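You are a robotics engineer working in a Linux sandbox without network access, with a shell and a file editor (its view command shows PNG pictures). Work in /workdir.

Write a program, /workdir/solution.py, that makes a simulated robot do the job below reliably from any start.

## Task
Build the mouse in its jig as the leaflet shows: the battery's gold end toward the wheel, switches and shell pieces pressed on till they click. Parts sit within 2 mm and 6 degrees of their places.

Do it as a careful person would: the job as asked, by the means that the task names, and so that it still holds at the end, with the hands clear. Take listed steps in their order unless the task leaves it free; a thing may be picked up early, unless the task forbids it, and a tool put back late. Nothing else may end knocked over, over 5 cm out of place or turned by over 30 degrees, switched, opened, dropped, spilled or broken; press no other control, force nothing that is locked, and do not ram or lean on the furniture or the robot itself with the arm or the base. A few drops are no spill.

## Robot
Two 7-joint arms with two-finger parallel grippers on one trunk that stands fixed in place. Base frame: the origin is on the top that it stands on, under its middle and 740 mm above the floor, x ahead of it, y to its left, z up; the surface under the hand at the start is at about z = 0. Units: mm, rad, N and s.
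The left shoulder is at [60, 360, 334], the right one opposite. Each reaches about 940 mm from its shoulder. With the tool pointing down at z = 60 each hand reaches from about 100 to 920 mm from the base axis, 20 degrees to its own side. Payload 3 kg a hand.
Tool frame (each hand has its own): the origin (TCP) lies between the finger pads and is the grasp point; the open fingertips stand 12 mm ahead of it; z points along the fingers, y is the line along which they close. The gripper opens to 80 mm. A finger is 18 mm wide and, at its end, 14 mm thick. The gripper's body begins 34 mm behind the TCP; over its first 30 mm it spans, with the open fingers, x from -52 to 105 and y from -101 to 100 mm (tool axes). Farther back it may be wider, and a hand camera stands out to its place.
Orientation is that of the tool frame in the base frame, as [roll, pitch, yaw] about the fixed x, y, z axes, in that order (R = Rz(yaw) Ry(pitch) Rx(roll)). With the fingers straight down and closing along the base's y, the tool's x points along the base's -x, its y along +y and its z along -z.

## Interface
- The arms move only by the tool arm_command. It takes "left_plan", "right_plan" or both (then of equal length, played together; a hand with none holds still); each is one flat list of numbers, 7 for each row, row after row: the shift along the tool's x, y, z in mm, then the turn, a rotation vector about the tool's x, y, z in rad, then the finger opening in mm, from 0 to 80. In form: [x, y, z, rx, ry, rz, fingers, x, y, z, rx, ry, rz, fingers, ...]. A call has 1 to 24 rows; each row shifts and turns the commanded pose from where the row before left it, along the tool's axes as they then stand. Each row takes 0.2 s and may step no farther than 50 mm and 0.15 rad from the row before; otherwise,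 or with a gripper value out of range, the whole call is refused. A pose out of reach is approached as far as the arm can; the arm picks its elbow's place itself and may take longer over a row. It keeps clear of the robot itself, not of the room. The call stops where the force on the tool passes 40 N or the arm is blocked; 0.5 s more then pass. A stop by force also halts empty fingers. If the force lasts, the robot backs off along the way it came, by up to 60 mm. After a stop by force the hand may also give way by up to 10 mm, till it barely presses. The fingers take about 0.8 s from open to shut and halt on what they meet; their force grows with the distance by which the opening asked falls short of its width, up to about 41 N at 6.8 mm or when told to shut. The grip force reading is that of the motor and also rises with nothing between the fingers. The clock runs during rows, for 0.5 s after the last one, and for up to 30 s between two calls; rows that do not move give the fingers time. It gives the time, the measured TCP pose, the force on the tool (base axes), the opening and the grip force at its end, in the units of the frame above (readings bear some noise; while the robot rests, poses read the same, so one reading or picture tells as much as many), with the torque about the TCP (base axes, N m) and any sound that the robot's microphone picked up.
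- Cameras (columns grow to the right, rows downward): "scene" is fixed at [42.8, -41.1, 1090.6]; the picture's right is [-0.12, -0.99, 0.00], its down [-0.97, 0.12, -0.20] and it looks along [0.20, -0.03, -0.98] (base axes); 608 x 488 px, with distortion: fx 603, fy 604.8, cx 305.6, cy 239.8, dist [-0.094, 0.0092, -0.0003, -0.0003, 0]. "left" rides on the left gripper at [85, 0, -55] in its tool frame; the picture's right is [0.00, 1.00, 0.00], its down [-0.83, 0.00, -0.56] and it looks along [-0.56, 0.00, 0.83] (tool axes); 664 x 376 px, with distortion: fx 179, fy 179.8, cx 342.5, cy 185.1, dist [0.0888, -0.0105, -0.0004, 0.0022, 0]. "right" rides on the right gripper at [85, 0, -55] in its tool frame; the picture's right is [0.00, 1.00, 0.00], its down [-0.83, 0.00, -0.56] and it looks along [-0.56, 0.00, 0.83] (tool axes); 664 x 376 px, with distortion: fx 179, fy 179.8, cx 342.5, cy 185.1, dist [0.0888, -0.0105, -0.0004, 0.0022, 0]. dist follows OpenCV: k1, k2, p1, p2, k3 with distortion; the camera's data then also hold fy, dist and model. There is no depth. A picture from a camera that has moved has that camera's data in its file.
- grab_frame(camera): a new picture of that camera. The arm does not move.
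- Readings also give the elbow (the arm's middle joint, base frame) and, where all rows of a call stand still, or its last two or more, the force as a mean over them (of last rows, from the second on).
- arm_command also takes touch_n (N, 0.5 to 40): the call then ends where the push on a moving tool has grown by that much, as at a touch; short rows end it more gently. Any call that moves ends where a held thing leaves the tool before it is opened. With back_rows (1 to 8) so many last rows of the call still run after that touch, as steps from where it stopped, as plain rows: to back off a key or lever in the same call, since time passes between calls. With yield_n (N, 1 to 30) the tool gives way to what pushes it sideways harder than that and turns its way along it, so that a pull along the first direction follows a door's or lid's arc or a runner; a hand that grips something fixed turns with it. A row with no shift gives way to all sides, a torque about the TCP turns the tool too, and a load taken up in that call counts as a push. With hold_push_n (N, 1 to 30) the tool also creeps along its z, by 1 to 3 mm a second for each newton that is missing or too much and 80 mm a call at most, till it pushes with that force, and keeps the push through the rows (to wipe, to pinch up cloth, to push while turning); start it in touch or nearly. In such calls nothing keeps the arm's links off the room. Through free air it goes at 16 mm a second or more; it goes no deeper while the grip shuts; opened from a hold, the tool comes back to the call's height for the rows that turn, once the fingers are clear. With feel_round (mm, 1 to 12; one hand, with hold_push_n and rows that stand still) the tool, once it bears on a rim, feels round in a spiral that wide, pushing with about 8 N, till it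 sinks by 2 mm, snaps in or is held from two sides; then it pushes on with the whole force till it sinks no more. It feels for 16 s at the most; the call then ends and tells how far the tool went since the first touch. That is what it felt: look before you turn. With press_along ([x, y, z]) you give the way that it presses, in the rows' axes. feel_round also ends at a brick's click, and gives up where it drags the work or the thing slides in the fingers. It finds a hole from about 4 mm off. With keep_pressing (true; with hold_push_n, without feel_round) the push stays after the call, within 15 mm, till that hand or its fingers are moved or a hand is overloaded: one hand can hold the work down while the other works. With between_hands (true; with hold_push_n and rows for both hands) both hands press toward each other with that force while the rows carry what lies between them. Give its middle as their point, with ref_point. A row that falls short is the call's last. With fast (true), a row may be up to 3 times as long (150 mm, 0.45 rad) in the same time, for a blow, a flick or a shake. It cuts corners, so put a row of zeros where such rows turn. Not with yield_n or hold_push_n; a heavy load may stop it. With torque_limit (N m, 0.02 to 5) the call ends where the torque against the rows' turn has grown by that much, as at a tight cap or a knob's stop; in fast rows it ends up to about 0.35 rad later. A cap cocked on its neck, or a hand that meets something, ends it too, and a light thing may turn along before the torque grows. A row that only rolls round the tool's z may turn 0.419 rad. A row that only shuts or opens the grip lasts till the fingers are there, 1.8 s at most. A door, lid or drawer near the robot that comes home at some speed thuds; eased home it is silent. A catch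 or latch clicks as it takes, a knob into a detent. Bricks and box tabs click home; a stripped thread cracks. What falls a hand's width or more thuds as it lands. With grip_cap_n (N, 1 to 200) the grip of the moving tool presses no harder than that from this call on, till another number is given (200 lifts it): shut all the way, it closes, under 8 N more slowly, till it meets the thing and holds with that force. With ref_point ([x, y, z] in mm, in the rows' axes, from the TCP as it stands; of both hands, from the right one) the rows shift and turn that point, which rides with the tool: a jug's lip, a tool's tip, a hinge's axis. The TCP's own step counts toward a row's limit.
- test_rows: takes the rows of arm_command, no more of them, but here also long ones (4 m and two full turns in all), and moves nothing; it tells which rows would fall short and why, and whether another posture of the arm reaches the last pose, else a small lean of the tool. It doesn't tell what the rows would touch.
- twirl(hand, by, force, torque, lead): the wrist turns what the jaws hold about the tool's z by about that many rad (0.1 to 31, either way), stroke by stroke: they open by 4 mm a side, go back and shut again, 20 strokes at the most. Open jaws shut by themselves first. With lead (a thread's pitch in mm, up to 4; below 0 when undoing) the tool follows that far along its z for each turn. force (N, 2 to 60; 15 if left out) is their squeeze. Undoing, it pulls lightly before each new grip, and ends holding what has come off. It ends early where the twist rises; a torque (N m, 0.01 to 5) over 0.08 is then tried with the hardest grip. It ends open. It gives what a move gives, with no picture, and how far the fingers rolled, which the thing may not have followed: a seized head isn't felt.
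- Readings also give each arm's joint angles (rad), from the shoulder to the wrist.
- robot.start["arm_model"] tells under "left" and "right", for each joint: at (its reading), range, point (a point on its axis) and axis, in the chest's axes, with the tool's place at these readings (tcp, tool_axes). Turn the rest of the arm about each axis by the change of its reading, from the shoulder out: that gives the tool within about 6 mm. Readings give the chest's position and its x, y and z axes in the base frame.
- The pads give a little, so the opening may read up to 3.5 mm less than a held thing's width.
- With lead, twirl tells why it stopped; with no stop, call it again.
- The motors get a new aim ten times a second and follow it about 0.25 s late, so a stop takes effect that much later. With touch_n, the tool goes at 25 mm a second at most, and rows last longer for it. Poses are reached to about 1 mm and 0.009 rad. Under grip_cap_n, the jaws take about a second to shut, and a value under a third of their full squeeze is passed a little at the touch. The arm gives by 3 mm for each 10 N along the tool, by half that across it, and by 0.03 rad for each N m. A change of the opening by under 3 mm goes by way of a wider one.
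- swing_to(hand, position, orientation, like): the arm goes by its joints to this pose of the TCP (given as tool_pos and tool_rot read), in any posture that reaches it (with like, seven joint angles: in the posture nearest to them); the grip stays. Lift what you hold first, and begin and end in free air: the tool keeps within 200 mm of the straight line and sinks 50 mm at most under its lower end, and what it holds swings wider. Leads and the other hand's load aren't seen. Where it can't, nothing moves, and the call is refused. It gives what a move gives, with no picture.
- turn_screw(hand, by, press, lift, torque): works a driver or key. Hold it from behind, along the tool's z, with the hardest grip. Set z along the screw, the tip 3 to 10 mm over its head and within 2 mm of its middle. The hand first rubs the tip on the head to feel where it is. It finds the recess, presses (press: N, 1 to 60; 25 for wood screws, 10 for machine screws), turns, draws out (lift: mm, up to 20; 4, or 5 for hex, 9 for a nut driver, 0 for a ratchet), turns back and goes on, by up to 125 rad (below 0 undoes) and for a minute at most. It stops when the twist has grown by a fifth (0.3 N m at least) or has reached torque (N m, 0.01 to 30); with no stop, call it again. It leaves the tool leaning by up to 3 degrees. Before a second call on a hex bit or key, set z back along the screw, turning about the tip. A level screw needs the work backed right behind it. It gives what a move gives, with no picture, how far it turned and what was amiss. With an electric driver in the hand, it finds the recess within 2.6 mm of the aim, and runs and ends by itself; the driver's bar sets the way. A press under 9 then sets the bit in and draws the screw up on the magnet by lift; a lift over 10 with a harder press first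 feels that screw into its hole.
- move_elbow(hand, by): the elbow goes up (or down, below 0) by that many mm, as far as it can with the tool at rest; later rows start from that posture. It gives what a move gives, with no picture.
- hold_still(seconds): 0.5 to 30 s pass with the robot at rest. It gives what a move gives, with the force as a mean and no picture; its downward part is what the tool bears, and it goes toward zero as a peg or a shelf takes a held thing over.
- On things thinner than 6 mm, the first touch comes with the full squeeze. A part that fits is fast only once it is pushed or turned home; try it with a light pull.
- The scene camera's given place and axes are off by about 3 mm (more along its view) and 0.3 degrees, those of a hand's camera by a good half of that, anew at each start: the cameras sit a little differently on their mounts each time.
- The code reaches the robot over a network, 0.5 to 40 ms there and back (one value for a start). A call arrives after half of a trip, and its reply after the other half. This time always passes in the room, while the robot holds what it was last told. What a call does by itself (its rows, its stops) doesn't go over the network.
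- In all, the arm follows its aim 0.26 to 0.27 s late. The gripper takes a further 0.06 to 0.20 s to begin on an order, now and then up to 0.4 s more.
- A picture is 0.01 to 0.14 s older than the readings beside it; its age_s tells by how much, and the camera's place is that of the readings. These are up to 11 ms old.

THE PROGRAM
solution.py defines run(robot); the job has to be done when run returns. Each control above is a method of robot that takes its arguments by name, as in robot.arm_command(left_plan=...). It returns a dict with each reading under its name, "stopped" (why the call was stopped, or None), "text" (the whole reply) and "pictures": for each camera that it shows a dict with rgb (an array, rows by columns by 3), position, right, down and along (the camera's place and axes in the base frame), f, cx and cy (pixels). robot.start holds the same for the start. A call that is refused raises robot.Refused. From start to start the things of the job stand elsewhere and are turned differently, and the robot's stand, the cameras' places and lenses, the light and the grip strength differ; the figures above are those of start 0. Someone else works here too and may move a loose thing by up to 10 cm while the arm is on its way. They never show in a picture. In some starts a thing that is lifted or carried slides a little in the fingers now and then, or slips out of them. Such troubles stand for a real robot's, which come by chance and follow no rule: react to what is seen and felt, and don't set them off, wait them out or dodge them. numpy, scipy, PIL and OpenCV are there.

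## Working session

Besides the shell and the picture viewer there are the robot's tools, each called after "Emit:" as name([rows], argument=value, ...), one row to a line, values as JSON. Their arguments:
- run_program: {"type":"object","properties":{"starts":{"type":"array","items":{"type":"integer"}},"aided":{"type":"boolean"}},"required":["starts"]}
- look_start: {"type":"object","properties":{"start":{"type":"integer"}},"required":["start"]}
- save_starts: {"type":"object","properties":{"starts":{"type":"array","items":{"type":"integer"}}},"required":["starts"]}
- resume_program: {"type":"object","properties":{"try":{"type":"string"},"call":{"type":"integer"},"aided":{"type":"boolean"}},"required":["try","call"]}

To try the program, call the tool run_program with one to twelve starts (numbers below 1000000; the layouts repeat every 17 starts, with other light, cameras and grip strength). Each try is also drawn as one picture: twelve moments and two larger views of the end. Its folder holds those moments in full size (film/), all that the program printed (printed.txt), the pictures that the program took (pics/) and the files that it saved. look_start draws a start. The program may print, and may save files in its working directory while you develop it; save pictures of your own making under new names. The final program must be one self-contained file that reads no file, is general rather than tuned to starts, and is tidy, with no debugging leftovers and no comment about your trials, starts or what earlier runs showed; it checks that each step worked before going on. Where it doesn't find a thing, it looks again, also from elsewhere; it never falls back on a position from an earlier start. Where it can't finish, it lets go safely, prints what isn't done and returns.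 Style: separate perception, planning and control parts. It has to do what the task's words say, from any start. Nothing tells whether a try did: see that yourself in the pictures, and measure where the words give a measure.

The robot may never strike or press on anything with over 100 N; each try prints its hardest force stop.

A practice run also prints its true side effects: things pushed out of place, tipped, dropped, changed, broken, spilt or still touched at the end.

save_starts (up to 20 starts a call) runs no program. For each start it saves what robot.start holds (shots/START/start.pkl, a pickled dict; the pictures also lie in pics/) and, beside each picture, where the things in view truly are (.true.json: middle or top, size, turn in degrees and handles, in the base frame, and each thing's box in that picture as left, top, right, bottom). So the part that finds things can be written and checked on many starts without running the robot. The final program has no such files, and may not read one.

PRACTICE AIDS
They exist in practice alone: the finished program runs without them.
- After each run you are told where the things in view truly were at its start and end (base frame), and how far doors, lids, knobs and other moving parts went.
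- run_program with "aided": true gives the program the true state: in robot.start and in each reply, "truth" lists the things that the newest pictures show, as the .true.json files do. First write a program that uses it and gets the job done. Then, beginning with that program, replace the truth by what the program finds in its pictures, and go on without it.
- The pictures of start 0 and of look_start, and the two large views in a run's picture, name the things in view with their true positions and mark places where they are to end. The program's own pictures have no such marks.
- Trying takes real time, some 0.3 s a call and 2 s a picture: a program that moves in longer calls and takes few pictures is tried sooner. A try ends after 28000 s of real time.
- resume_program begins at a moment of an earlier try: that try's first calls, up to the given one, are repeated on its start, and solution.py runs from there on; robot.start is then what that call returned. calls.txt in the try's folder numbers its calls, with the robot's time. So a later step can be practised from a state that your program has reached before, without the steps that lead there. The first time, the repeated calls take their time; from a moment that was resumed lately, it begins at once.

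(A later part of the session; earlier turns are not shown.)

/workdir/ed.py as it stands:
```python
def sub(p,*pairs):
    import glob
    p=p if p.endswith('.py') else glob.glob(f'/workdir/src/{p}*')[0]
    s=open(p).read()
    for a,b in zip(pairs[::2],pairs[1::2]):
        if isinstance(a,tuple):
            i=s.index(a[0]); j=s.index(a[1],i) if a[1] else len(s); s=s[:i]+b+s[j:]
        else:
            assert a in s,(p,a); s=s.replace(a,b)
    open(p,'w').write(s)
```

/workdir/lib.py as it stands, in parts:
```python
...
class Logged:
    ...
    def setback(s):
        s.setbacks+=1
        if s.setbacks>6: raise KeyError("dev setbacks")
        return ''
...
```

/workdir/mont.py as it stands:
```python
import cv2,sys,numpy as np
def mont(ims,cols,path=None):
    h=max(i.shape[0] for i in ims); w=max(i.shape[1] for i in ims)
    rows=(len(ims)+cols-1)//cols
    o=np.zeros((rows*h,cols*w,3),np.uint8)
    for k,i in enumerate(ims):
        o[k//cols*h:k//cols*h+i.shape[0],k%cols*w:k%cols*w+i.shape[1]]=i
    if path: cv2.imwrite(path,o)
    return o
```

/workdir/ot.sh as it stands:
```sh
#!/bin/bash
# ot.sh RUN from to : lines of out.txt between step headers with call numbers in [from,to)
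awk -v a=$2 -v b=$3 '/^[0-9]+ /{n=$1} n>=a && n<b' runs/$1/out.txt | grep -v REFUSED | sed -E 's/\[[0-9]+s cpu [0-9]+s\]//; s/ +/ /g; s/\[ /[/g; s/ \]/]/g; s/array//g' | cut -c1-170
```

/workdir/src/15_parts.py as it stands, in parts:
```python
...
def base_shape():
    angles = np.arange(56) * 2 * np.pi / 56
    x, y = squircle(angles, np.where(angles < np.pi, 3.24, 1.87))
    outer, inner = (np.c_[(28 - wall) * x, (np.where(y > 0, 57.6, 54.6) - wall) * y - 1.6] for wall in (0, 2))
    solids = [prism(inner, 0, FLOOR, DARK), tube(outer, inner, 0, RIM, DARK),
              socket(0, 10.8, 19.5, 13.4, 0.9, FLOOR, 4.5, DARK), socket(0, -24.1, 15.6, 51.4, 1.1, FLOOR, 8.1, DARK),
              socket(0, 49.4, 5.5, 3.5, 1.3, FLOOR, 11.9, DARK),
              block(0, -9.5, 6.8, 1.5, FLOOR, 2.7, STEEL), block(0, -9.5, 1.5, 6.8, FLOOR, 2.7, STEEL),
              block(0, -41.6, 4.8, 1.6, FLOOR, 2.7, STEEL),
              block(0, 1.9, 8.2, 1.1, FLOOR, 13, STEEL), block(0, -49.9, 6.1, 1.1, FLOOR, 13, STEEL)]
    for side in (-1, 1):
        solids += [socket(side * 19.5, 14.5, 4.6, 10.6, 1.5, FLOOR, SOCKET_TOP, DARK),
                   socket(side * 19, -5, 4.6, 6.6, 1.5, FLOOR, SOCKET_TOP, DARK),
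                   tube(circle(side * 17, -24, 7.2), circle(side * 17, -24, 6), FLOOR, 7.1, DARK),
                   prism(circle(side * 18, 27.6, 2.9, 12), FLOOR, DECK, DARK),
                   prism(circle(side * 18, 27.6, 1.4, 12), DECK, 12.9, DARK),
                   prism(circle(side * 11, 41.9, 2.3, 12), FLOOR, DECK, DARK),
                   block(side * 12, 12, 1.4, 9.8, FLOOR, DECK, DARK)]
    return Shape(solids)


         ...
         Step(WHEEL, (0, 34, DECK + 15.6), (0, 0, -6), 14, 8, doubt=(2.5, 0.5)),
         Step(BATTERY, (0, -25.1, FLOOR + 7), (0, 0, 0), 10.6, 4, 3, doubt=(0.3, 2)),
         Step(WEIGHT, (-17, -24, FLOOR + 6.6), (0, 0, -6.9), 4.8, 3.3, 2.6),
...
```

Emit:
run_program(starts=[58,59,60,61,63,64,65,66], aided=true)

```text
start 58: the program ran to its end; ended at 1996 s after 1105 calls; force stops 0; side effects: none; picture: runs/032_start58/film.png
truly, at the start (base frame, mm): sensor lens middle [399.0, -112.0, 20.0], turned 22.0 degrees; mouse circuit board middle [147.0, 111.0, 9.0], turned 57.0 degrees; steel weight middle [404.0, -276.0, 19.0], turned -179.0 degrees; steel weight middle [438.0, -191.0, 19.0], turned -94.0 degrees; scroll wheel middle [305.0, 50.0, 26.0], turned -90.0 degrees; mouse battery middle [145.0, -188.0, 7.0], turned 170.0 degrees; red microswitch middle [192.0, -25.0, 17.0], turned -97.0 degrees; red microswitch middle [74.0, 53.0, 5.0], turned 124.0 degrees; nose strip middle [388.0, -172.0, 16.0], turned -63.0 degrees; orange speed key middle [224.0, -195.0, 16.0], turned 105.0 degrees; left mouse button middle [464.0, 53.0, 20.0], turned -59.0 degrees; right mouse button middle [431.0, -73.0, 20.0], turned 3.0 degrees; teal palm cover middle [229.0, 163.0, 29.0], turned 10.0 degrees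; mouse leaflet middle [625.0, -35.0, 133.0], turned -90.0 degrees; brown work board middle [350.0, -35.0, 15.0], turned -90.0 degrees; grey mouse base middle [300.0, -35.0, 19.0], turned -90.0 degrees
truly, at the end (base frame, mm): scroll wheel middle [334.0, -33.0, 37.0], turned -88.0 degrees; orange speed key middle [314.0, -34.0, 37.0], turned -89.0 degrees; left mouse button middle [331.0, -17.0, 33.0], turned -88.0 degrees; right mouse button middle [332.0, -51.0, 33.0], turned -92.0 degrees; teal palm cover middle [275.0, -35.0, 33.0], turned -89.0 degrees
!! 311 it did not go into its seat
!! 368 it did not go into its seat
!! 423 it did not go into its seat
!! 504 it did not go into its seat
!! 559 it did not go into its seat
!! 614 it did not go into its seat
The mouse is built.
1101 [1690s cpu 200s]

start 59: the program ran to its end; ended at 1445 s after 809 calls; force stops 0; side effects: none; picture: runs/032_start59/film.png
truly, at the start (base frame, mm): sensor lens middle [408.0, -113.0, 20.0], turned -174.0 degrees; mouse circuit board middle [477.0, 111.0, 21.0], turned -28.0 degrees; steel weight middle [424.0, -217.0, 19.0], turned -85.0 degrees; steel weight middle [245.0, -168.0, 19.0], turned 66.0 degrees; scroll wheel middle [305.0, 50.0, 26.0], turned -90.0 degrees; mouse battery middle [161.0, -170.0, 7.0], turned -33.0 degrees; red microswitch middle [377.0, 88.0, 17.0], turned 124.0 degrees; nose strip middle [377.0, -299.0, 16.0], turned -132.0 degrees; orange speed key middle [237.0, -310.0, 16.0], turned -8.0 degrees; left mouse button middle [420.0, -237.0, 21.0], turned 37.0 degrees; right mouse button middle [326.0, -108.0, 20.0], turned -142.0 degrees; teal palm cover middle [184.0, -10.0, 22.0], turned -153.0 degrees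; mouse leaflet middle [635.0, -31.0, 133.0], turned -90.0 degrees; brown work board middle [350.0, -35.0, 15.0], turned -90.0 degrees; grey mouse base middle [300.0, -35.0, 19.0], turned -90.0 degrees
truly, at the end (base frame, mm): sensor lens middle [310.0, -36.0, 22.0], turned 88.0 degrees; mouse circuit board middle [325.0, -36.0, 30.0], turned -92.0 degrees; scroll wheel middle [333.0, -37.0, 37.0], turned -92.0 degrees; mouse battery middle [274.0, -34.0, 21.0], turned -92.0 degrees; red microswitch middle [335.0, -49.0, 27.0], turned -93.0 degrees; nose strip middle [351.0, -37.0, 27.0], turned -93.0 degrees; orange speed key middle [312.0, -36.0, 37.0], turned -92.0 degrees; left mouse button middle [420.0, -233.0, 20.0], turned 59.0 degrees; right mouse button middle [326.0, -108.0, 20.0], turned -142.0 degrees; teal palm cover middle [184.0, -10.0, 22.0], turned -153.0 degrees; brown work board middle [350.0, -35.0, 15.0], turned -90.0 degrees; grey mouse base middle [299.0, -35.0, 19.0], turned -92.0 degrees; mouse leaflet middle [635.0, -31.0, 133.0], turned -90.0 degrees
!! 314 it did not go into its seat
!! 368 it did not go into its seat
!! 426 it did not go into its seat
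!! 500 it did not go into its seat
!! 519 it slid in the fingers
!! 790 the fingers missed it
KeyError: 'dev setbacks'
807 [1441s cpu 279s]

start 60: the program ran to its end; ended at 1380 s after 790 calls; force stops 0; side effects: ms right is still touched; picture: runs/032_start60/film.png
truly, at the start (base frame, mm): sensor lens middle [389.0, 213.0, 20.0], turned -22.0 degrees; mouse circuit board middle [442.0, 124.0, 21.0], turned 168.0 degrees; steel weight middle [221.0, -147.0, 19.0], turned 47.0 degrees; steel weight middle [421.0, -81.0, 19.0], turned -22.0 degrees; scroll wheel middle [305.0, 50.0, 26.0], turned -90.0 degrees; mouse battery middle [200.0, -94.0, 19.0], turned 119.0 degrees; red microswitch middle [309.0, -138.0, 17.0], turned -143.0 degrees; red microswitch middle [345.0, 256.0, 17.0], turned 103.0 degrees; nose strip middle [202.0, -202.0, 16.0], turned -115.0 degrees; orange speed key middle [154.0, -186.0, 2.0], turned -7.0 degrees; left mouse button middle [359.0, -188.0, 20.0], turned 130.0 degrees; right mouse button middle [204.0, -271.0, 20.0], turned -7.0 degrees; teal palm cover middle [258.0, 129.0, 29.0], turned -119.0 degrees; mouse leaflet middle [629.0, -59.0, 133.0], turned -90.0 degrees; brown work board middle [350.0, -35.0, 15.0], turned -90.0 degrees; grey mouse base middle [300.0, -35.0, 19.0], turned -90.0 degrees
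truly, at the end (base frame, mm): sensor lens middle [312.0, -36.0, 22.0], turned -91.0 degrees; mouse circuit board middle [326.0, -36.0, 30.0], turned -90.0 degrees; steel weight middle [276.0, -52.0, 22.0], turned -174.0 degrees; steel weight middle [277.0, -19.0, 22.0], turned 63.0 degrees; scroll wheel middle [334.0, -36.0, 37.0], turned -90.0 degrees; mouse battery middle [276.0, -35.0, 22.0], turned -90.0 degrees; red microswitch middle [337.0, -49.0, 27.0], turned -91.0 degrees; orange speed key middle [313.0, -36.0, 37.0], turned -91.0 degrees; left mouse button middle [331.0, -19.0, 33.0], turned -90.0 degrees; right mouse button middle [328.0, 47.0, 150.0], turned 108.0 degrees; grey mouse base middle [301.0, -36.0, 19.0], turned -91.0 degrees; brown work board middle [350.0, -35.0, 15.0], turned -90.0 degrees; mouse leaflet middle [629.0, -59.0, 133.0], turned -90.0 degrees
!! 210 it slipped out of the fingers
!! 333 it did not go into its seat
!! 474 it is no longer where it was seen
!! 562 the left arm stopped in a swing: stopped (left hand): the held thing left the tool; the commanded pose
!! 618 it slipped out of the fingers
!! 742 the fingers missed it
KeyError: 'dev setbacks'
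784 [1382s cpu 255s]

start 61: the program ran to its end; ended at 1256 s after 683 calls; force stops 0; side effects: ms cell is still touched; picture: runs/032_start61/film.png
truly, at the start (base frame, mm): sensor lens middle [305.0, 186.0, 20.0], turned -19.0 degrees; mouse circuit board middle [363.0, 220.0, 21.0], turned -105.0 degrees; steel weight middle [255.0, -208.0, 19.0], turned -88.0 degrees; steel weight middle [125.0, 1.0, 7.0], turned -61.0 degrees; scroll wheel middle [255.0, 50.0, 26.0], turned -90.0 degrees; mouse battery middle [404.0, -127.0, 19.0], turned 101.0 degrees; red microswitch middle [146.0, 183.0, 17.0], turned -112.0 degrees; red microswitch middle [398.0, 87.0, 17.0], turned -4.0 degrees; nose strip middle [305.0, -324.0, 16.0], turned -23.0 degrees; orange speed key middle [346.0, -62.0, 16.0], turned -131.0 degrees; left mouse button middle [264.0, 263.0, 20.0], turned -131.0 degrees; right mouse button middle [359.0, -200.0, 20.0], turned 59.0 degrees; teal palm cover middle [410.0, -25.0, 28.0], turned -146.0 degrees; mouse leaflet middle [577.0, -55.0, 133.0], turned -89.0 degrees; brown work board middle [300.0, -35.0, 15.0], turned -90.0 degrees
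truly, at the end (base frame, mm): sensor lens middle [261.0, -35.0, 22.0], turned 91.0 degrees; mouse circuit board middle [275.0, -35.0, 30.0], turned -89.0 degrees; steel weight middle [255.0, -208.0, 19.0], turned -88.0 degrees; steel weight middle [125.0, 1.0, 7.0], turned -61.0 degrees; scroll wheel middle [283.0, -35.0, 37.0], turned -89.0 degrees; mouse battery middle [223.0, -35.0, 30.0], turned -90.0 degrees; red microswitch middle [286.0, -23.0, 27.0], turned -89.0 degrees; red microswitch middle [286.0, -48.0, 27.0], turned -90.0 degrees; nose strip middle [305.0, -324.0, 16.0], turned -23.0 degrees; orange speed key middle [346.0, -62.0, 16.0], turned -131.0 degrees; left mouse button middle [264.0, 263.0, 20.0], turned -131.0 degrees; right mouse button middle [359.0, -200.0, 20.0], turned 59.0 degrees; teal palm cover middle [410.0, -25.0, 28.0], turned -146.0 degrees; grey mouse base middle [249.0, -35.0, 19.0], turned -89.0 degrees; brown work board middle [300.0, -35.0, 15.0], turned -90.0 degrees; mouse leaflet middle [577.0, -55.0, 133.0], turned -89.0 degrees
!! 314 it did not go into its seat
!! 371 it did not go into its seat
!! 425 it did not go into its seat
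!! 498 it did not go into its seat
!! 552 it did not go into its seat
!! 607 it did not go into its seat
KeyError: 'dev setbacks'
681 [1139s cpu 139s]

start 63: the program ran to its end; ended at 1169 s after 690 calls; force stops 0; side effects: none; picture: runs/032_start63/film.png
truly, at the start (base frame, mm): sensor lens middle [385.0, -224.0, 20.0], turned -85.0 degrees; mouse circuit board middle [449.0, -22.0, 21.0], turned 170.0 degrees; steel weight middle [335.0, -122.0, 19.0], turned 129.0 degrees; steel weight middle [210.0, -266.0, 19.0], turned -4.0 degrees; scroll wheel middle [305.0, 50.0, 26.0], turned -90.0 degrees; mouse battery middle [374.0, -288.0, 19.0], turned -153.0 degrees; red microswitch middle [382.0, -10.0, 17.0], turned -93.0 degrees; red microswitch middle [372.0, 138.0, 17.0], turned -166.0 degrees; nose strip middle [146.0, -128.0, 4.0], turned 54.0 degrees; orange speed key middle [155.0, -24.0, 2.0], turned -156.0 degrees; left mouse button middle [486.0, 121.0, 20.0], turned -1.0 degrees; right mouse button middle [209.0, 71.0, 20.0], turned 44.0 degrees; teal palm cover middle [260.0, 232.0, 28.0], turned 101.0 degrees; mouse leaflet middle [625.0, -35.0, 133.0], turned -90.0 degrees
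truly, at the end (base frame, mm): sensor lens middle [311.0, -35.0, 22.0], turned -89.0 degrees; mouse circuit board middle [326.0, -35.0, 30.0], turned -90.0 degrees; steel weight middle [276.0, -52.0, 22.0], turned 128.0 degrees; steel weight middle [276.0, -19.0, 22.0], turned 91.0 degrees; scroll wheel middle [334.0, -35.0, 37.0], turned -90.0 degrees; mouse battery middle [275.0, -36.0, 21.0], turned -89.0 degrees; red microswitch middle [337.0, -22.0, 27.0], turned -89.0 degrees; red microswitch middle [337.0, -47.0, 27.0], turned -90.0 degrees; nose strip middle [351.0, -35.0, 27.0], turned -89.0 degrees; orange speed key middle [313.0, -35.0, 37.0], turned -90.0 degrees; left mouse button middle [285.0, -103.0, 22.0], turned 71.0 degrees; right mouse button middle [209.0, 71.0, 20.0], turned 44.0 degrees; teal palm cover middle [260.0, 232.0, 28.0], turned 101.0 degrees; grey mouse base middle [300.0, -35.0, 19.0], turned -89.0 degrees; brown work board middle [350.0, -35.0, 15.0], turned -90.0 degrees; mouse leaflet middle [625.0, -35.0, 133.0], turned -90.0 degrees
!! 155 it is no longer where it was seen
!! 440 it slipped out of the fingers
!! 600 it slipped out of the fingers
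!! 620 the fingers missed it
!! 646 the fingers missed it
!! 668 the fingers missed it
KeyError: 'dev setbacks'
684 [1107s cpu 176s]

start 64: the program ran to its end; ended at 1453 s after 831 calls; force stops 0; side effects: none; picture: runs/032_start64/film.png
truly, at the start (base frame, mm): sensor lens middle [320.0, -256.0, 20.0], turned 101.0 degrees; mouse circuit board middle [113.0, 16.0, 9.0], turned -58.0 degrees; steel weight middle [395.0, -130.0, 19.0], turned 52.0 degrees; steel weight middle [226.0, -340.0, 19.0], turned 158.0 degrees; scroll wheel middle [255.0, 50.0, 26.0], turned -90.0 degrees; mouse battery middle [225.0, 78.0, 19.0], turned 167.0 degrees; nose strip middle [364.0, -106.0, 16.0], turned -88.0 degrees; orange speed key middle [204.0, -190.0, 16.0], turned -128.0 degrees; left mouse button middle [346.0, 220.0, 20.0], turned 121.0 degrees; right mouse button middle [118.0, -130.0, 21.0], turned -74.0 degrees; teal palm cover middle [363.0, -52.0, 28.0], turned 93.0 degrees; mouse leaflet middle [585.0, -22.0, 133.0], turned -90.0 degrees; brown work board middle [300.0, -35.0, 15.0], turned -90.0 degrees; grey mouse base middle [250.0, -35.0, 19.0], turned -90.0 degrees
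truly, at the end (base frame, mm): sensor lens middle [262.0, -36.0, 22.0], turned 90.0 degrees; mouse circuit board middle [276.0, -36.0, 30.0], turned -90.0 degrees; steel weight middle [227.0, -53.0, 22.0], turned 6.0 degrees; steel weight middle [226.0, -19.0, 22.0], turned -100.0 degrees; scroll wheel middle [284.0, -37.0, 37.0], turned -91.0 degrees; mouse battery middle [226.0, -36.0, 22.0], turned 90.0 degrees; red microswitch middle [287.0, -49.0, 27.0], turned 89.0 degrees; red microswitch middle [287.0, -23.0, 27.0], turned -89.0 degrees; nose strip middle [302.0, -36.0, 27.0], turned -90.0 degrees; orange speed key middle [263.0, -36.0, 37.0], turned -90.0 degrees; left mouse button middle [206.0, 168.0, 21.0], turned 39.0 degrees; right mouse button middle [118.0, -130.0, 21.0], turned -74.0 degrees; teal palm cover middle [363.0, -52.0, 28.0], turned 92.0 degrees; grey mouse base middle [250.0, -36.0, 19.0], turned -90.0 degrees; brown work board middle [300.0, -35.0, 15.0], turned -90.0 degrees; mouse leaflet middle [585.0, -22.0, 133.0], turned -90.0 degrees
!! 425 it slipped out of the fingers
!! 652 the left arm stopped in a swing: stopped (left hand): the held thing left the tool; the commanded pose
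!! 654 it slipped out of the fingers
!! 680 the fingers missed it
!! 695 the fingers missed it
!! 726 the left arm stopped in a swing: stopped (left hand): the held thing left the tool; the commanded pose
KeyError: 'dev setbacks'
827 [1383s cpu 260s]

start 65: the program ran to its end; ended at 1428 s after 830 calls; force stops 0; side effects: none; picture: runs/032_start65/film.png
truly, at the start (base frame, mm): sensor lens middle [253.0, -324.0, 20.0], turned 23.0 degrees; mouse circuit board middle [375.0, 161.0, 21.0], turned 106.0 degrees; steel weight middle [108.0, -13.0, 7.0], turned 7.0 degrees; steel weight middle [307.0, -19.0, 19.0], turned 136.0 degrees; scroll wheel middle [255.0, 0.0, 26.0], turned -90.0 degrees; mouse battery middle [393.0, -183.0, 19.0], turned 20.0 degrees; red microswitch middle [214.0, -277.0, 17.0], turned 96.0 degrees; red microswitch middle [215.0, 219.0, 17.0], turned 168.0 degrees; nose strip middle [175.0, -211.0, 16.0], turned -46.0 degrees; orange speed key middle [343.0, -118.0, 16.0], turned -173.0 degrees; left mouse button middle [347.0, -66.0, 20.0], turned -167.0 degrees; right mouse button middle [384.0, 84.0, 20.0], turned 6.0 degrees; teal palm cover middle [161.0, 90.0, 27.0], turned 79.0 degrees; mouse leaflet middle [575.0, -85.0, 133.0], turned -90.0 degrees; brown work board middle [300.0, -85.0, 15.0], turned -90.0 degrees; grey mouse base middle [250.0, -85.0, 19.0], turned -90.0 degrees
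truly, at the end (base frame, mm): mouse circuit board middle [275.0, -86.0, 30.0], turned -90.0 degrees; scroll wheel middle [282.0, -86.0, 37.0], turned -90.0 degrees; red microswitch middle [286.0, -99.0, 27.0], turned 90.0 degrees; nose strip middle [301.0, -86.0, 27.0], turned -91.0 degrees; orange speed key middle [262.0, -86.0, 37.0], turned -90.0 degrees; left mouse button middle [280.0, -69.0, 33.0], turned -90.0 degrees; right mouse button middle [280.0, -102.0, 33.0], turned -90.0 degrees; teal palm cover middle [224.0, -86.0, 33.0], turned -90.0 degrees
!! 343 it is no longer where it was seen
!! 484 it slipped out of the fingers
!! 714 it slipped out of the fingers
!! 780 it slid in the fingers
!! 797 it slid in the fingers
The mouse is built.
825 [1301s cpu 208s]

start 66: the program ran to its end; ended at 2273 s after 835 calls; force stops 0; side effects: none; picture: runs/032_start66/film.png
truly, at the start (base frame, mm): sensor lens middle [394.0, -76.0, 20.0], turned -156.0 degrees; mouse circuit board middle [408.0, -145.0, 21.0], turned -93.0 degrees; steel weight middle [340.0, -233.0, 19.0], turned 135.0 degrees; steel weight middle [141.0, 27.0, 19.0], turned -178.0 degrees; scroll wheel middle [255.0, 50.0, 26.0], turned -90.0 degrees; mouse battery middle [423.0, 12.0, 19.0], turned 80.0 degrees; red microswitch middle [409.0, 47.0, 17.0], turned -156.0 degrees; nose strip middle [371.0, 37.0, 16.0], turned -29.0 degrees; orange speed key middle [156.0, -28.0, 16.0], turned -23.0 degrees; left mouse button middle [89.0, -94.0, 8.0], turned 100.0 degrees; right mouse button middle [265.0, -98.0, 20.0], turned -5.0 degrees; teal palm cover middle [361.0, 167.0, 28.0], turned 41.0 degrees; mouse leaflet middle [575.0, -35.0, 133.0],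 turned -90.0 degrees; brown work board middle [300.0, -35.0, 15.0], turned -90.0 degrees; grey mouse base middle [250.0, -35.0, 19.0], turned -90.0 degrees
truly, at the end (base frame, mm): sensor lens middle [394.0, -76.0, 20.0], turned -156.0 degrees; mouse circuit board middle [408.0, -145.0, 21.0], turned -93.0 degrees; steel weight middle [340.0, -233.0, 19.0], turned 135.0 degrees; steel weight middle [141.0, 27.0, 19.0], turned -178.0 degrees; scroll wheel middle [255.0, 50.0, 26.0], turned -90.0 degrees; mouse battery middle [423.0, 12.0, 19.0], turned 80.0 degrees; red microswitch middle [409.0, 47.0, 17.0], turned -156.0 degrees; red microswitch middle [22.0, -81.0, 5.0], turned 61.0 degrees; nose strip middle [371.0, 37.0, 16.0], turned -29.0 degrees; orange speed key middle [156.0, -28.0, 16.0], turned -23.0 degrees; left mouse button middle [89.0, -94.0, 8.0], turned 100.0 degrees; right mouse button middle [265.0, -98.0, 20.0], turned -5.0 degrees; teal palm cover middle [361.0, 167.0, 28.0], turned 41.0 degrees
!! 284 it is no longer where it was seen
Stopped at the lens: it was not found. Not fitted: lens, circuit board, switch, switch, wheel, battery, weight, weight, speed key, nose strip, left button, right button, palm cover.
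833 [2448s cpu 1224s]
```

```bash
cd /workdir && grep -n "^[0-9]* " runs/032_start58/out.txt | head -30; ./ot.sh 032_start58 230 315 | head -50; for s in 60 63 64 65; do echo == $s; awk '/^[0-9]+ /{n=$2} n=="battery"' runs/032_start$s/out.txt | grep -E "poke|base|!!" | cut -c1-200 | head -24; done
```

```text
1:  calibrated left 49 [299.92 -34.79  12.01] [ -0.   0. -90.] [ 0.58  1.79 -1.14] [-0.2  0.   0.1]
2:  REFUSED 28 swing_to right [ 298.26 -138.95  103.73]
3:  calibrated right 47 [299.99 -34.92  12.01] [ -0.   0. -90.] [-1.38  0.32  2.54] [0.  0.1 0.1]
4:  examined 55 [456.  52.  25.] 1110 2 False ('left button', array([463.8,  53. ,  20. ]), 1.06)
5:  examined 61 [154. 104.  11.] 405 2 False ('circuit board', array([147. , 110.9,   9.2]), 0.92)
6:  examined 67 [217. 176.  29.] 1437 2 False ('palm cover', array([228.7, 163.4,  28.4]), 1.01)
7:  examined 75 [ 148. -185.   10.] 431 2 False ('battery', array([ 144.7, -188.1,    6.7]), 0.98)
8:  examined 81 [428. -52.  25.] 1376 2 False ('right button', array([430.8, -73. ,  19.8]), 1.08)
9:  examined 87 [ 219. -192.   19.] 190 2 False ('speed key', array([ 224.2, -194.4,   15.7]), 1.01)
10:  examined 93 [ 399. -112.   17.] 197 2 False ('lens', array([ 398.9, -111.8,   19. ]), 1.06)
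11:  examined 102 [ 391. -171.   17.] 153 3 False ('nose strip', array([ 388.1, -172.2,   15.8]), 0.78)
12:  examined 108 [193. -26.  16.] 70 2 False ('switch', array([191.9, -25. ,  16.4]), 0.97)
13:  examined 108 [193. -26.  16.] 10 2 False None
14:  examined 114 [ 401. -285.   17.] 128 2 False ('weight', array([ 404.1, -276.1,   18.2]), 1.09)
15:  examined 120 [ 437. -181.   17.] 102 2 False ('weight', array([ 438.4, -190.9,   18.1]), 1.06)
16:  examined 126 [77. 55.  3.] 62 2 False ('switch', array([73.6, 53.8,  4.8]), 0.86)
17:126 lens  [396s cpu 85s]
18:  again 0.8 0.11 cost 1.8
19:  grasp left [-0.14  0.13 -0.13] [-0.  -0.   0.2] width 4.0 of 4.8 [-0.2 -0.1 -0.5] 0
20:  held 1 [ 0.05 -0.31  0.06] [ 0.4  0.2 -0.3] 9 0.27 4.0
21:  hover 137 left [ 0.28  0.   23.47] [   0.  -178.8   -0. ]
22:  held 1 [ 0.2  -0.2   0.21] [ 0.2  0.  -0.4] 26 0.78 4.0
23:   poke [-0.21  0.2  -0.78] False 4.0
24:  base 147 [-0.73 -0.38 -0.01] [-0.   0.  -0.1] 1.79 placed [-0.04  0.31 -0.29] [-0.3  0.3  0.2] 1.25 true [-0.1  0.2  0.2] yaw 90.0 tilt 0
25:147 circuit board  [436s cpu 91s]
26:  again 0.99 0.18 cost 1.4
27:  grasp right [-0.26  0.15  0.25] [-0.1 -0.  -0.1] width 13.8 of 14.3 [-0.2  0.1  0. ] 0
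28:  held 1 [-0.21  0.14  0.18] [-0.4  0.  -0.5] 200 1.05 13.8
29:  hover 160 right [ 0.   34.26 21.85] [-127.2  127.2    0.2]
30:  held 1 [0.03 0.11 0.06] [-0.2  0.1 -0.2] 210 1.09 13.8
234 wheel 
 review 240 [0.36 -0.07 -0.17] [0. 0. -0.7] 0.96
 again 0.57 0.13 cost 1.4
 grasp left [-0.34 -0. -0.34] [-0. -0.2 0.1] width 6.2 of 7.2 [-0.5 0.4 -0.5] 0
 held 1 [0.2 0.02 0.25] [-0.2 -0. 0.3] 13 0.59 6.2
 hover 251 left [0. -0.34 16.76] [-127.3 -127.3 -0.]
 held 1 [0.01 -0.13 0.05] [-0.6 0. 0.3] 14 0.62 6.2
 poke [-0.08 -0.35 0.07] False 6.2
 base 262 [-0.58 0.59 -0.06] [-0. -0. 0.5] 1.66 placed [-0.53 -0.25 -0.41] [0. 4.4 1.8] 0.94 true [-0.3 -0.6 0.9] yaw -90.0 tilt 18
 still wheel 0.95 [-0.12 -0.11 -0.09] [-0.1 0.1 -1.]
262 battery 
 again 0.87 0.28 cost 3.0
 grasp left [0.18 -0.03 -0.15] [0. -0. 0.1] width 12.7 of 14.0 [0.1 -0.2 -0.4] 0.1
 held 1 [-0.18 0.11 -0.18] [-0. 0.7 -0.6] 63 0.72 12.7
 hover 274 left [0.01 -13.08 9.48] [-127. 127. 0.5]
 held 1 [-0.03 0.01 -0.22] [-0. -0.3 -0.2] 73 0.83 12.7
 poke [0.18 -0.09 4.27] False 12.7
 poke [-0.12 0.61 4.17] False 12.7
 poke [0.38 -0.29 4.27] False 12.7
 poke [0.58 -0.09 4.17] False 12.7
 poke [-0.13 -0.39 4.37] False 12.7
 poke [-0.22 0.42 4.27] False 12.7
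 poke [0.28 0.31 4.17] False 12.7
 poke [-1.12 0.62 4.37] False 12.7
 poke [0.27 -0.79 4.27] False 12.7
 poke [0.08 0.31 4.37] False 12.7
 poke [0.28 -0.29 4.37] False 12.7
 poke [-0.02 0.11 4.27] False 12.7
 poke [-0.53 -0.78 4.37] False 12.7
 poke [-0.42 0.52 4.37] False 12.7
 poke [0.11 0.86 4.43] False 12.7
 poke [0.08 -1.43 4.01] False 12.7
 poke [-0.48 -0.22 4.31] False 12.7
 poke [0.21 -0.73 4.31] False 12.7
!! 311 it did not go into its seat 
312 battery 
 held 3 [0.01 0.02 -0.79] [0. -1.3 0.3] 77 0.89 12.7
 hover 331 left [0.11 -12.87 9.] [127.2 -126.5 0.9]
 held 1 [0.17 0.02 0.13] [0. 0.2 -0.4] 73 0.81 12.7
 poke [0.25 0.39 5.64] False 12.7
 poke [-0.45 -0.5 4.74] False 12.7
 poke [0.45 -0.31 4.84] False 12.7
 poke [0.03 0.56 5.03] False 12.7
 poke [0.04 -0.02 4.83] False 12.7
 poke [0.34 -0.82 4.83] False 12.7
 poke [0.04 0.28 4.83] False 12.7
 poke [-0.26 -0.21 4.93] False 12.7
 poke [-0.34 -0.48 4.97] False 12.7
 poke [-0.41 -0.5 4.94] False 12.7
 poke [0.49 -0.41 4.94] False 12.7
== 60
   poke [-0.28 -0.39  4.59] False 12.5
   poke [-0.29 -0.09  4.49] False 12.5
   poke [-0.48 -0.39  4.69] False 12.5
   poke [0.41 0.02 4.49] False 12.5
   poke [0.5  0.42 4.59] False 12.5
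   poke [0.6  0.92 4.59] False 12.5
   poke [0.81 0.23 4.59] False 12.5
   poke [-0.19 -0.09  4.79] False 12.5
   poke [-1.2   0.8   4.39] False 12.5
   poke [0.   0.71 4.79] False 12.5
   poke [0.3  0.62 4.59] False 12.5
   poke [ 0.42 -0.38  4.49] False 12.5
   poke [-0.19  0.31  4.69] False 12.5
   poke [-0.18 -0.49  4.49] False 12.5
   poke [ 0.43 -1.28  4.59] False 12.5
   poke [ 0.32 -0.68  4.59] False 12.5
   poke [-0.69 -0.2   4.59] False 12.5
   poke [0.3  0.42 4.59] False 12.5
!! 333 it did not go into its seat 
   poke [-0.15  0.56  1.44] False 12.5
  base 360 [ 0.34  0.02 -0.04] [-0.  -0.  -0.9] 1.53 placed [-0.01  0.33 -0.16] [0.5 0.  0.9] 1.05 true [-0.1  0.  -0.4] yaw -90.0 tilt 11
== 63
   poke [ 0.36 -0.04  4.14] False 12.5
   poke [ 0.55 -0.74  4.14] False 12.5
   poke [ 0.06 -0.23  4.14] False 12.5
   poke [-0.83  0.68  4.04] False 12.5
   poke [0.17 0.56 3.94] False 12.5
  base 290 [-0.27  0.85 -0.02] [ 0.  -0.   0.8] 1.54 placed [ 0.17  0.27 -0.04] [ 0.9 -0.  -0. ] 1.01 true [0.2 0.2 0.4] yaw -89.0 tilt 11
== 64
   poke [-0.35  0.23  3.53] False 12.8
  base 337 [ 0.37  0.18 -0.03] [ 0.   0.  -0.6] 1.53 placed [-0.05  0.16  0.06] [0.3 0.  0.2] 0.99 true [0.  0.2 0.4] yaw 90.0 tilt 150
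== 65
   poke [-0.09  0.27  4.19] False 12.8
   poke [ 0.01 -0.43  4.19] False 12.7
   poke [ 0.31 -0.23  4.09] False 12.7
   poke [0.01 0.17 4.09] False 12.7
   poke [0.21 0.47 3.99] False 12.7
  base 338 [ 0.21  0.46 -0.08] [-0. -0. -0.] 1.58 placed [ 0.66  0.24 -0.11] [-0.2 -0.   0.3] 1.06 true [ 0.6 -0.2  0.6] yaw -90.0 tilt 3
```

```bash
cd /workdir && for r in runs/030* runs/032*; do echo == $r; awk '/^[0-9]+ /{n=$2} n=="battery"' $r/out.txt | awk '/hover/{print; k=0} /poke/{k++; if(k==1)print; last=$0} /base|!!/{if(k>1)print k, last; k=0; print}' | sed -E 's/ +/ /g; s/base [0-9]+ .* placed/placed/' | cut -c1-120 ; done 2>/dev/null | head -150
```

```text
== runs/030_start41
 hover 327 left [ 0.7 -19.03 9.21] [ 125.3 -125.3 -5.3]
 poke [ 0.51 -0.01 5. ] False 13.1
 placed [ 0.39 -0.56 -0.15] [ 0.4 -0. -0.3] 1.09 true [ 0.3 -0.4 0.6] yaw -91.0 tilt 2
== runs/030_start42
 hover 303 left [-1.05 -0.11 9.32] [123.5 123.2 5.5]
 poke [-0.52 -0.26 5.39] False 12.8
 placed [-0.46 -0.38 0.19] [-0.1 0. -0.6] 1.01 true [ 0.4 -0.2 0.2] yaw -91.0 tilt 83
== runs/030_start43
 hover 261 left [-1.02 0.37 9.05] [-123.8 123.7 -6.4]
 poke [-0.19 0.57 5.69] False 12.6
 placed [-0.15 0.46 3.03] [ 7.6 -0. -0.2] 0.96 true [ 0. 0.1 -0.6] yaw -92.0 tilt 19
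 placed [-0.17 0.33 3.03] [ 7.1 -0. 0.1] 0.95 true [ 0.1 -0. -0.6] yaw -92.0 tilt 19
 placed [-0.38 0.2 3.02] [ 6.7 -0. -0.7] 1.04 true [ 0.1 -0.1 -0.6] yaw -92.0 tilt 20
 placed [-0.51 0.17 3.21] [ 6.9 0. -0.6] 1.0 true [ 0.3 -0.2 -0.8] yaw -92.0 tilt 20
 placed [-0.45 0.17 3.19] [ 6.9 0. -0.5] 1.03 true [ 0.2 0. -0.7] yaw -92.0 tilt 21
 placed [-0.48 0.07 3.23] [ 6.9 -0. -0.6] 1.01 true [ 0.4 -0.1 -0.8] yaw -92.0 tilt 21
!! 306 it does not sit in its place
!! 325 the fingers missed it
!! 339 the fingers missed it
!! 353 the fingers missed it
!! 367 the fingers missed it
!! 381 the fingers missed it
!! 395 the fingers missed it
== runs/030_start44
 hover 304 left [ 0.58 -0.37 9.44] [-125.5 -125.5 3.8]
 poke [-0.07 0.08 5.04] False 13.1
 placed [ 0.12 -0.17 3.41] [ 5.6 -0. -0.5] 1.03 true [ 0.8 -0. -1. ] yaw -88.0 tilt 16
 placed [ 0.17 -0.12 3.44] [ 5.4 0. -0.2] 1.06 true [ 0.7 -0.2 -1.1] yaw -88.0 tilt 16
 placed [ 0.28 -0.32 0.15] [-0.6 -0. 0. ] 1.06 true [ 0.8 0.1 -0.8] yaw -90.0 tilt 11
== runs/030_start45
== runs/030_start46
 hover 254 left [-0.65 -0.04 9.67] [-125.5 125.5 -4.7]
 poke [0.35 0.39 4.75] False 12.9
 placed [ 0.51 -0.29 -0.27] [ 0.9 0. -0.1] 0.99 true [0.3 0. 0.7] yaw -90.0 tilt 13
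== runs/030_start47
 hover 375 right [ 1.12 0.41 10.01] [ 123.9 -123.9 -6.6]
 poke [-0.01 0.46 5.52] False 12.9
 placed [0.19 0.46 2.88] [ 7.7 -0. -0.2] 0.94 true [ 0.1 -0.4 -0.4] yaw 93.0 tilt 151
 placed [0.08 0.42 3.06] [ 7.2 -0. -0.2] 0.95 true [ 0.1 -0.4 -0.6] yaw 93.0 tilt 151
 placed [ 0.17 -0.18 -0.21] [ 0.3 -0. -0.5] 1.03 true [ 0.7 -0.2 -0.3] yaw 89.0 tilt 146
== runs/030_start48
 hover 391 left [-1.09 -0.26 9.7 ] [124. 124. 6.9]
 poke [-0.36 -0.44 4.94] False 12.9
 placed [ 0.05 -0.36 0.07] [-0. -0. 0.2] 1.09 true [ 0.1 -0.1 0.4] yaw -90.0 tilt 16
== runs/032_start58
 hover 274 left [ 0.01 -13.08 9.48] [-127. 127. 0.5]
 poke [ 0.18 -0.09 4.27] False 12.7
18 poke [ 0.21 -0.73 4.31] False 12.7
!! 311 it did not go into its seat 
 hover 331 left [ 0.11 -12.87 9. ] [ 127.2 -126.5 0.9]
 poke [0.25 0.39 5.64] False 12.7
18 poke [-0.11 -0.26 4.91] False 12.7
!! 368 it did not go into its seat 
 hover 386 left [ -0.09 -12.96 9.11] [ 126.8 -125.8 2.2]
 poke [ 0.66 -0.04 4.9 ] False 12.7
18 poke [-0.14 1.33 5.09] False 12.7
!! 423 it did not go into its seat 
 hover 467 left [0.01 0.06 9.41] [-127.2 127.2 0.1]
 poke [-0.17 0.07 4.13] False 12.7
18 poke [ 0.05 -1.2 4.43] False 12.8
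!! 504 it did not go into its seat 
 hover 522 left [-0.02 0.44 9.3 ] [ 126.6 -125.5 2.7]
 poke [-0.23 -0.21 5.04] False 12.8
18 poke [0.11 1.01 4.94] False 12.8
!! 559 it did not go into its seat 
 hover 577 left [0.18 0.31 9. ] [ 125.1 -124.9 4.8]
 poke [0.29 0.22 5.23] False 12.8
18 poke [0.63 1.66 5.63] False 12.8
!! 614 it did not go into its seat 
 hover 649 left [ 0.01 -0.13 9.93] [127.1 127.1 -0.4]
 poke [-0.03 -0.55 3.91] False 13.0
 placed [ 0.66 0.27 -0.03] [-0.5 -0. -0.1] 1.02 true [0.2 0. 0.5] yaw -90.0 tilt 3
== runs/032_start59
 hover 277 left [-0. 0.52 9.55] [126.7 126.7 -1.3]
 poke [ 0.47 -0.46 4.29] False 13.0
18 poke [-0.47 -0.95 4.19] False 13.1
!! 314 it did not go into its seat 
 hover 331 left [-0.2 0.61 8.8 ] [126.3 125.4 -3.1]
 poke [-0.14 -0.06 5.24] False 13.1
18 poke [-0.33 -0.8 5.45] False 12.9
!! 368 it did not go into its seat 
 hover 389 left [ 0.06 -0.43 8.35] [-124.8 -125. -5. ]
 poke [ 0.17 -0.23 6.09] False 12.7
18 poke [ 0.29 -1.02 6.29] False 12.9
!! 426 it did not go into its seat 
 hover 463 left [ 0.02 -0.09 9.42] [-126.8 -126.8 -1. ]
 poke [ 0.28 -0.17 4.32] False 13.0
18 poke [-0.52 0.12 4.42] False 13.1
!! 500 it did not go into its seat 
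 hover 518 left [-0.06 0.31 9.45] [127.1 125.9 -1.6]
!! 519 it slid in the fingers 
 hover 536 left [-0.16 2.61 13.91] [125.1 123.7 -6. ]
 poke [-0.37 0.34 0.93] False 12.9
 placed [-0.2 0.05 -0.12] [-0.6 -0. 0.1] 1.1 true [-0.1 0.2 -0.4] yaw -91.0 tilt 79
== runs/032_start60
 hover 296 left [-0.02 -0.2 9.25] [ 126.9 -126.9 0.8]
 poke [-0.28 -0.39 4.59] False 12.5
18 poke [0.3 0.42 4.59] False 12.5
!! 333 it did not go into its seat 
 hover 350 left [-0.15 -0.67 12.29] [ 128.2 -126.3 0. ]
 poke [-0.15 0.56 1.44] False 12.5
 placed [-0.01 0.33 -0.16] [0.5 0. 0.9] 1.05 true [-0.1 0. -0.4] yaw -90.0 tilt 11
== runs/032_start61
 hover 277 left [ 0.07 -0.34 8.98] [127.1 127.1 -0.4]
 poke [-0.4 0.17 4.76] False 13.1
18 poke [-0.09 0.74 4.85] False 13.1
!! 314 it did not go into its seat 
 hover 334 left [-0.1 -0.73 8.44] [-125.3 -124.4 -5.2]
 poke [-0.13 0.35 6.19] False 13.1
18 poke [0.27 0.66 5.9 ] False 13.1
!! 371 it did not go into its seat 
 hover 388 left [-0.04 -0.61 8.6 ] [-125.6 -125.1 -4.1]
 poke [0.04 0.81 5.73] False 13.1
18 poke [-0.06 -0.59 5.43] False 13.1
!! 425 it did not go into its seat 
 hover 461 left [ 0. -0.17 9.38] [ 127.2 -127.2 0.1]
 poke [-0.13 -0.02 4.36] False 12.7
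18 poke [-0.51 1.25 4.36] False 12.7
!! 498 it did not go into its seat 
 hover 515 left [-0.11 0.1 9.01] [-126.4 126.1 2.3]
 poke [-0.22 0.29 11.13] False 12.6
18 poke [-0.01 0.84 5.13] False 12.6
!! 552 it did not go into its seat 
 hover 570 left [-0.02 -2.67 9.07] [-126.6 126.4 1.6]
 poke [-0.28 0.56 4.86] False 12.6
18 poke [ 0.41 -1.34 9.16] False 12.7
!! 607 it did not go into its seat 
 hover 644 left [ 0.08 -0.49 8.91] [-127.1 127.1 0.5]
 poke [0.1 0.38 4.72] False 12.8
18 poke [ 0.63 -1.93 8.72] False 12.9
 print('!!', LOG.n, reason, LOG.setback())
== runs/032_start63
 hover 272 left [2.5 0.36 9.35] [ 119.3 -119.3 -15.7]
 poke [ 0.36 -0.04 4.14] False 12.5
5 poke [0.17 0.56 3.94] False 12.5
 placed [ 0.17 0.27 -0.04] [ 0.9 -0. -0. ] 1.01 true [0.2 0.2 0.4] yaw -89.0 tilt 11
== runs/032_start64
 hover 327 right [-0.04 0.13 10.1 ] [ 127.2 -127.2 0.2]
 poke [-0.35 0.23 3.53] False 12.8
 placed [-0.05 0.16 0.06] [0.3 0. 0.2] 0.99 true [0. 0.2 0.4] yaw 90.0 tilt 150
== runs/032_start65
 hover 320 left [-0. -0.08 9.56] [-127.3 -127.3 0. ]
 poke [-0.09 0.27 4.19] False 12.8
5 poke [0.21 0.47 3.99] False 12.7
 placed [ 0.66 0.24 -0.11] [-0.2 -0. 0.3] 1.06 true [ 0.6 -0.2 0.6] yaw -90.0 tilt 3
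== runs/032_start66
```

```bash
cd /workdir && cat > e.py <<'EOF'
from ed import sub
sub('15','1.1, FLOOR, 8.1, DARK)','1.1, FLOOR, 11.5, DARK)','10.6, 4, 3, doubt=(0.3, 2))','11, 7, 5.2, doubt=(0.3, 2))')
sub('lib.py','s.setbacks>6','s.setbacks>13')
EOF
python e.py; grep "^[0-9]* [a-z]" runs/032_start59/out.txt | tail -3;  ./ot.sh 032_start59 700 900 | tail -25; echo; ./ot.sh 032_start63 540 900 | tail -50
```

```text
717 nose strip  [1350s cpu 269s]
779 left button  [1418s cpu 276s]
790 left button  [1427s cpu 277s]
 ~~~~~~~~~^^^^^^^^^^^^^^^^
 File "/workdir/src/62_builder.py", line 36, in pick
 raise Setback("the fingers missed it")
lib.Setback: the fingers missed it

During handling of the above exception, another exception occurred:

Traceback (most recent call last):
 File "solution.py", line 5, in run
 try: lib.run(Logged(robot))
 ~~~~~~~^^^^^^^^^^^^^^^
 File "/workdir/src/62_builder.py", line 271, in run
 builder.build()
 ~~~~~~~~~~~~~^^
 File "/workdir/src/62_builder.py", line 253, in build
 self.persist(functools.partial(self.fit, step), 10)
 ~~~~~~~~~~~~^^^^^^^^^^^^^^^^^^^^^^^^^^^^^^^^^^^^^^^
 File "/workdir/src/62_builder.py", line 244, in persist
 print('!!', LOG.n, reason, LOG.setback())
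 ~~~~~~~~~~~^^
 File "/workdir/lib.py", line 20, in setback
 if s.setbacks>6: raise KeyError("dev setbacks")
 ^^^^^^^^^^^^^^^^^^^^^^^^^^^^^^
KeyError: 'dev setbacks'
807 

 examined 637 [286. -92. 25.] 879 3 False ('left button', ([283.8, -87.8, 22.9]), 0.79)
 again 0.66 0.22 cost 15.9
 grasp left [0.51 0.09 0.85] [0. 0.1 -0.] width 44.4 of 55.1 [-0.3 -0.1 3.5] 0
!! 646 the fingers missed it 
646 left button 
 review 652 [0.48 -5.04 -0.24] [0.1 -0.1 -1.8] 0.28
 examined 659 [289. -97. 25.] 1053 2 False ('left button', ([287.3, -95.9, 23.1]), 1.1)
 again 1.04 0.09 cost 15.9
 grasp right [0. 0.3 1.56] [0.3 0.1 0.2] width 50.7 of 56.0 [0.1 -2. 6.2] 0
!! 668 the fingers missed it 
668 left button 
 review 673 [-0.5 -0.16 -0.15] [-0. 0. -2.4] 0.9
 again 1.1 0.31 cost 16.3
 grasp right [0.84 0.63 2.03] [0.2 0. 0.1] width 48.5 of 55.1 [0.6 -0.3 6.2] 0.4
Traceback (most recent call last):
 File "/workdir/src/62_builder.py", line 242, in persist
 return job()
 File "/workdir/src/62_builder.py", line 210, in fit
 self.seat(step, self.fetch(step))
 ~~~~~~~~~~^^^^^^
 File "/workdir/src/62_builder.py", line 141, in fetch
 arm = arm or self.take_up(step)
 ~~~~~~~~~~~~^^^^^^
 File "/workdir/src/62_builder.py", line 131, in take_up
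 return self.pick(find, approach)
 ~~~~~~~~~^^^^^^^^^^^^^^^^
 File "/workdir/src/62_builder.py", line 36, in pick
 raise Setback("the fingers missed it")
lib.Setback: the fingers missed it

During handling of the above exception, another exception occurred:

Traceback (most recent call last):
 File "solution.py", line 5, in run
 try: lib.run(Logged(robot))
 ~~~~~~~^^^^^^^^^^^^^^^
 File "/workdir/src/62_builder.py", line 271, in run
 builder.build()
 ~~~~~~~~~~~~~^^
 File "/workdir/src/62_builder.py", line 253, in build
 self.persist(functools.partial(self.fit, step), 10)
 ~~~~~~~~~~~~^^^^^^^^^^^^^^^^^^^^^^^^^^^^^^^^^^^^^^^
 File "/workdir/src/62_builder.py", line 244, in persist
 print('!!', LOG.n, reason, LOG.setback())
 ~~~~~~~~~~~^^
 File "/workdir/lib.py", line 20, in setback
 if s.setbacks>6: raise KeyError("dev setbacks")
 ^^^^^^^^^^^^^^^^^^^^^^^^^^^^^^
KeyError: 'dev setbacks'
684 
```

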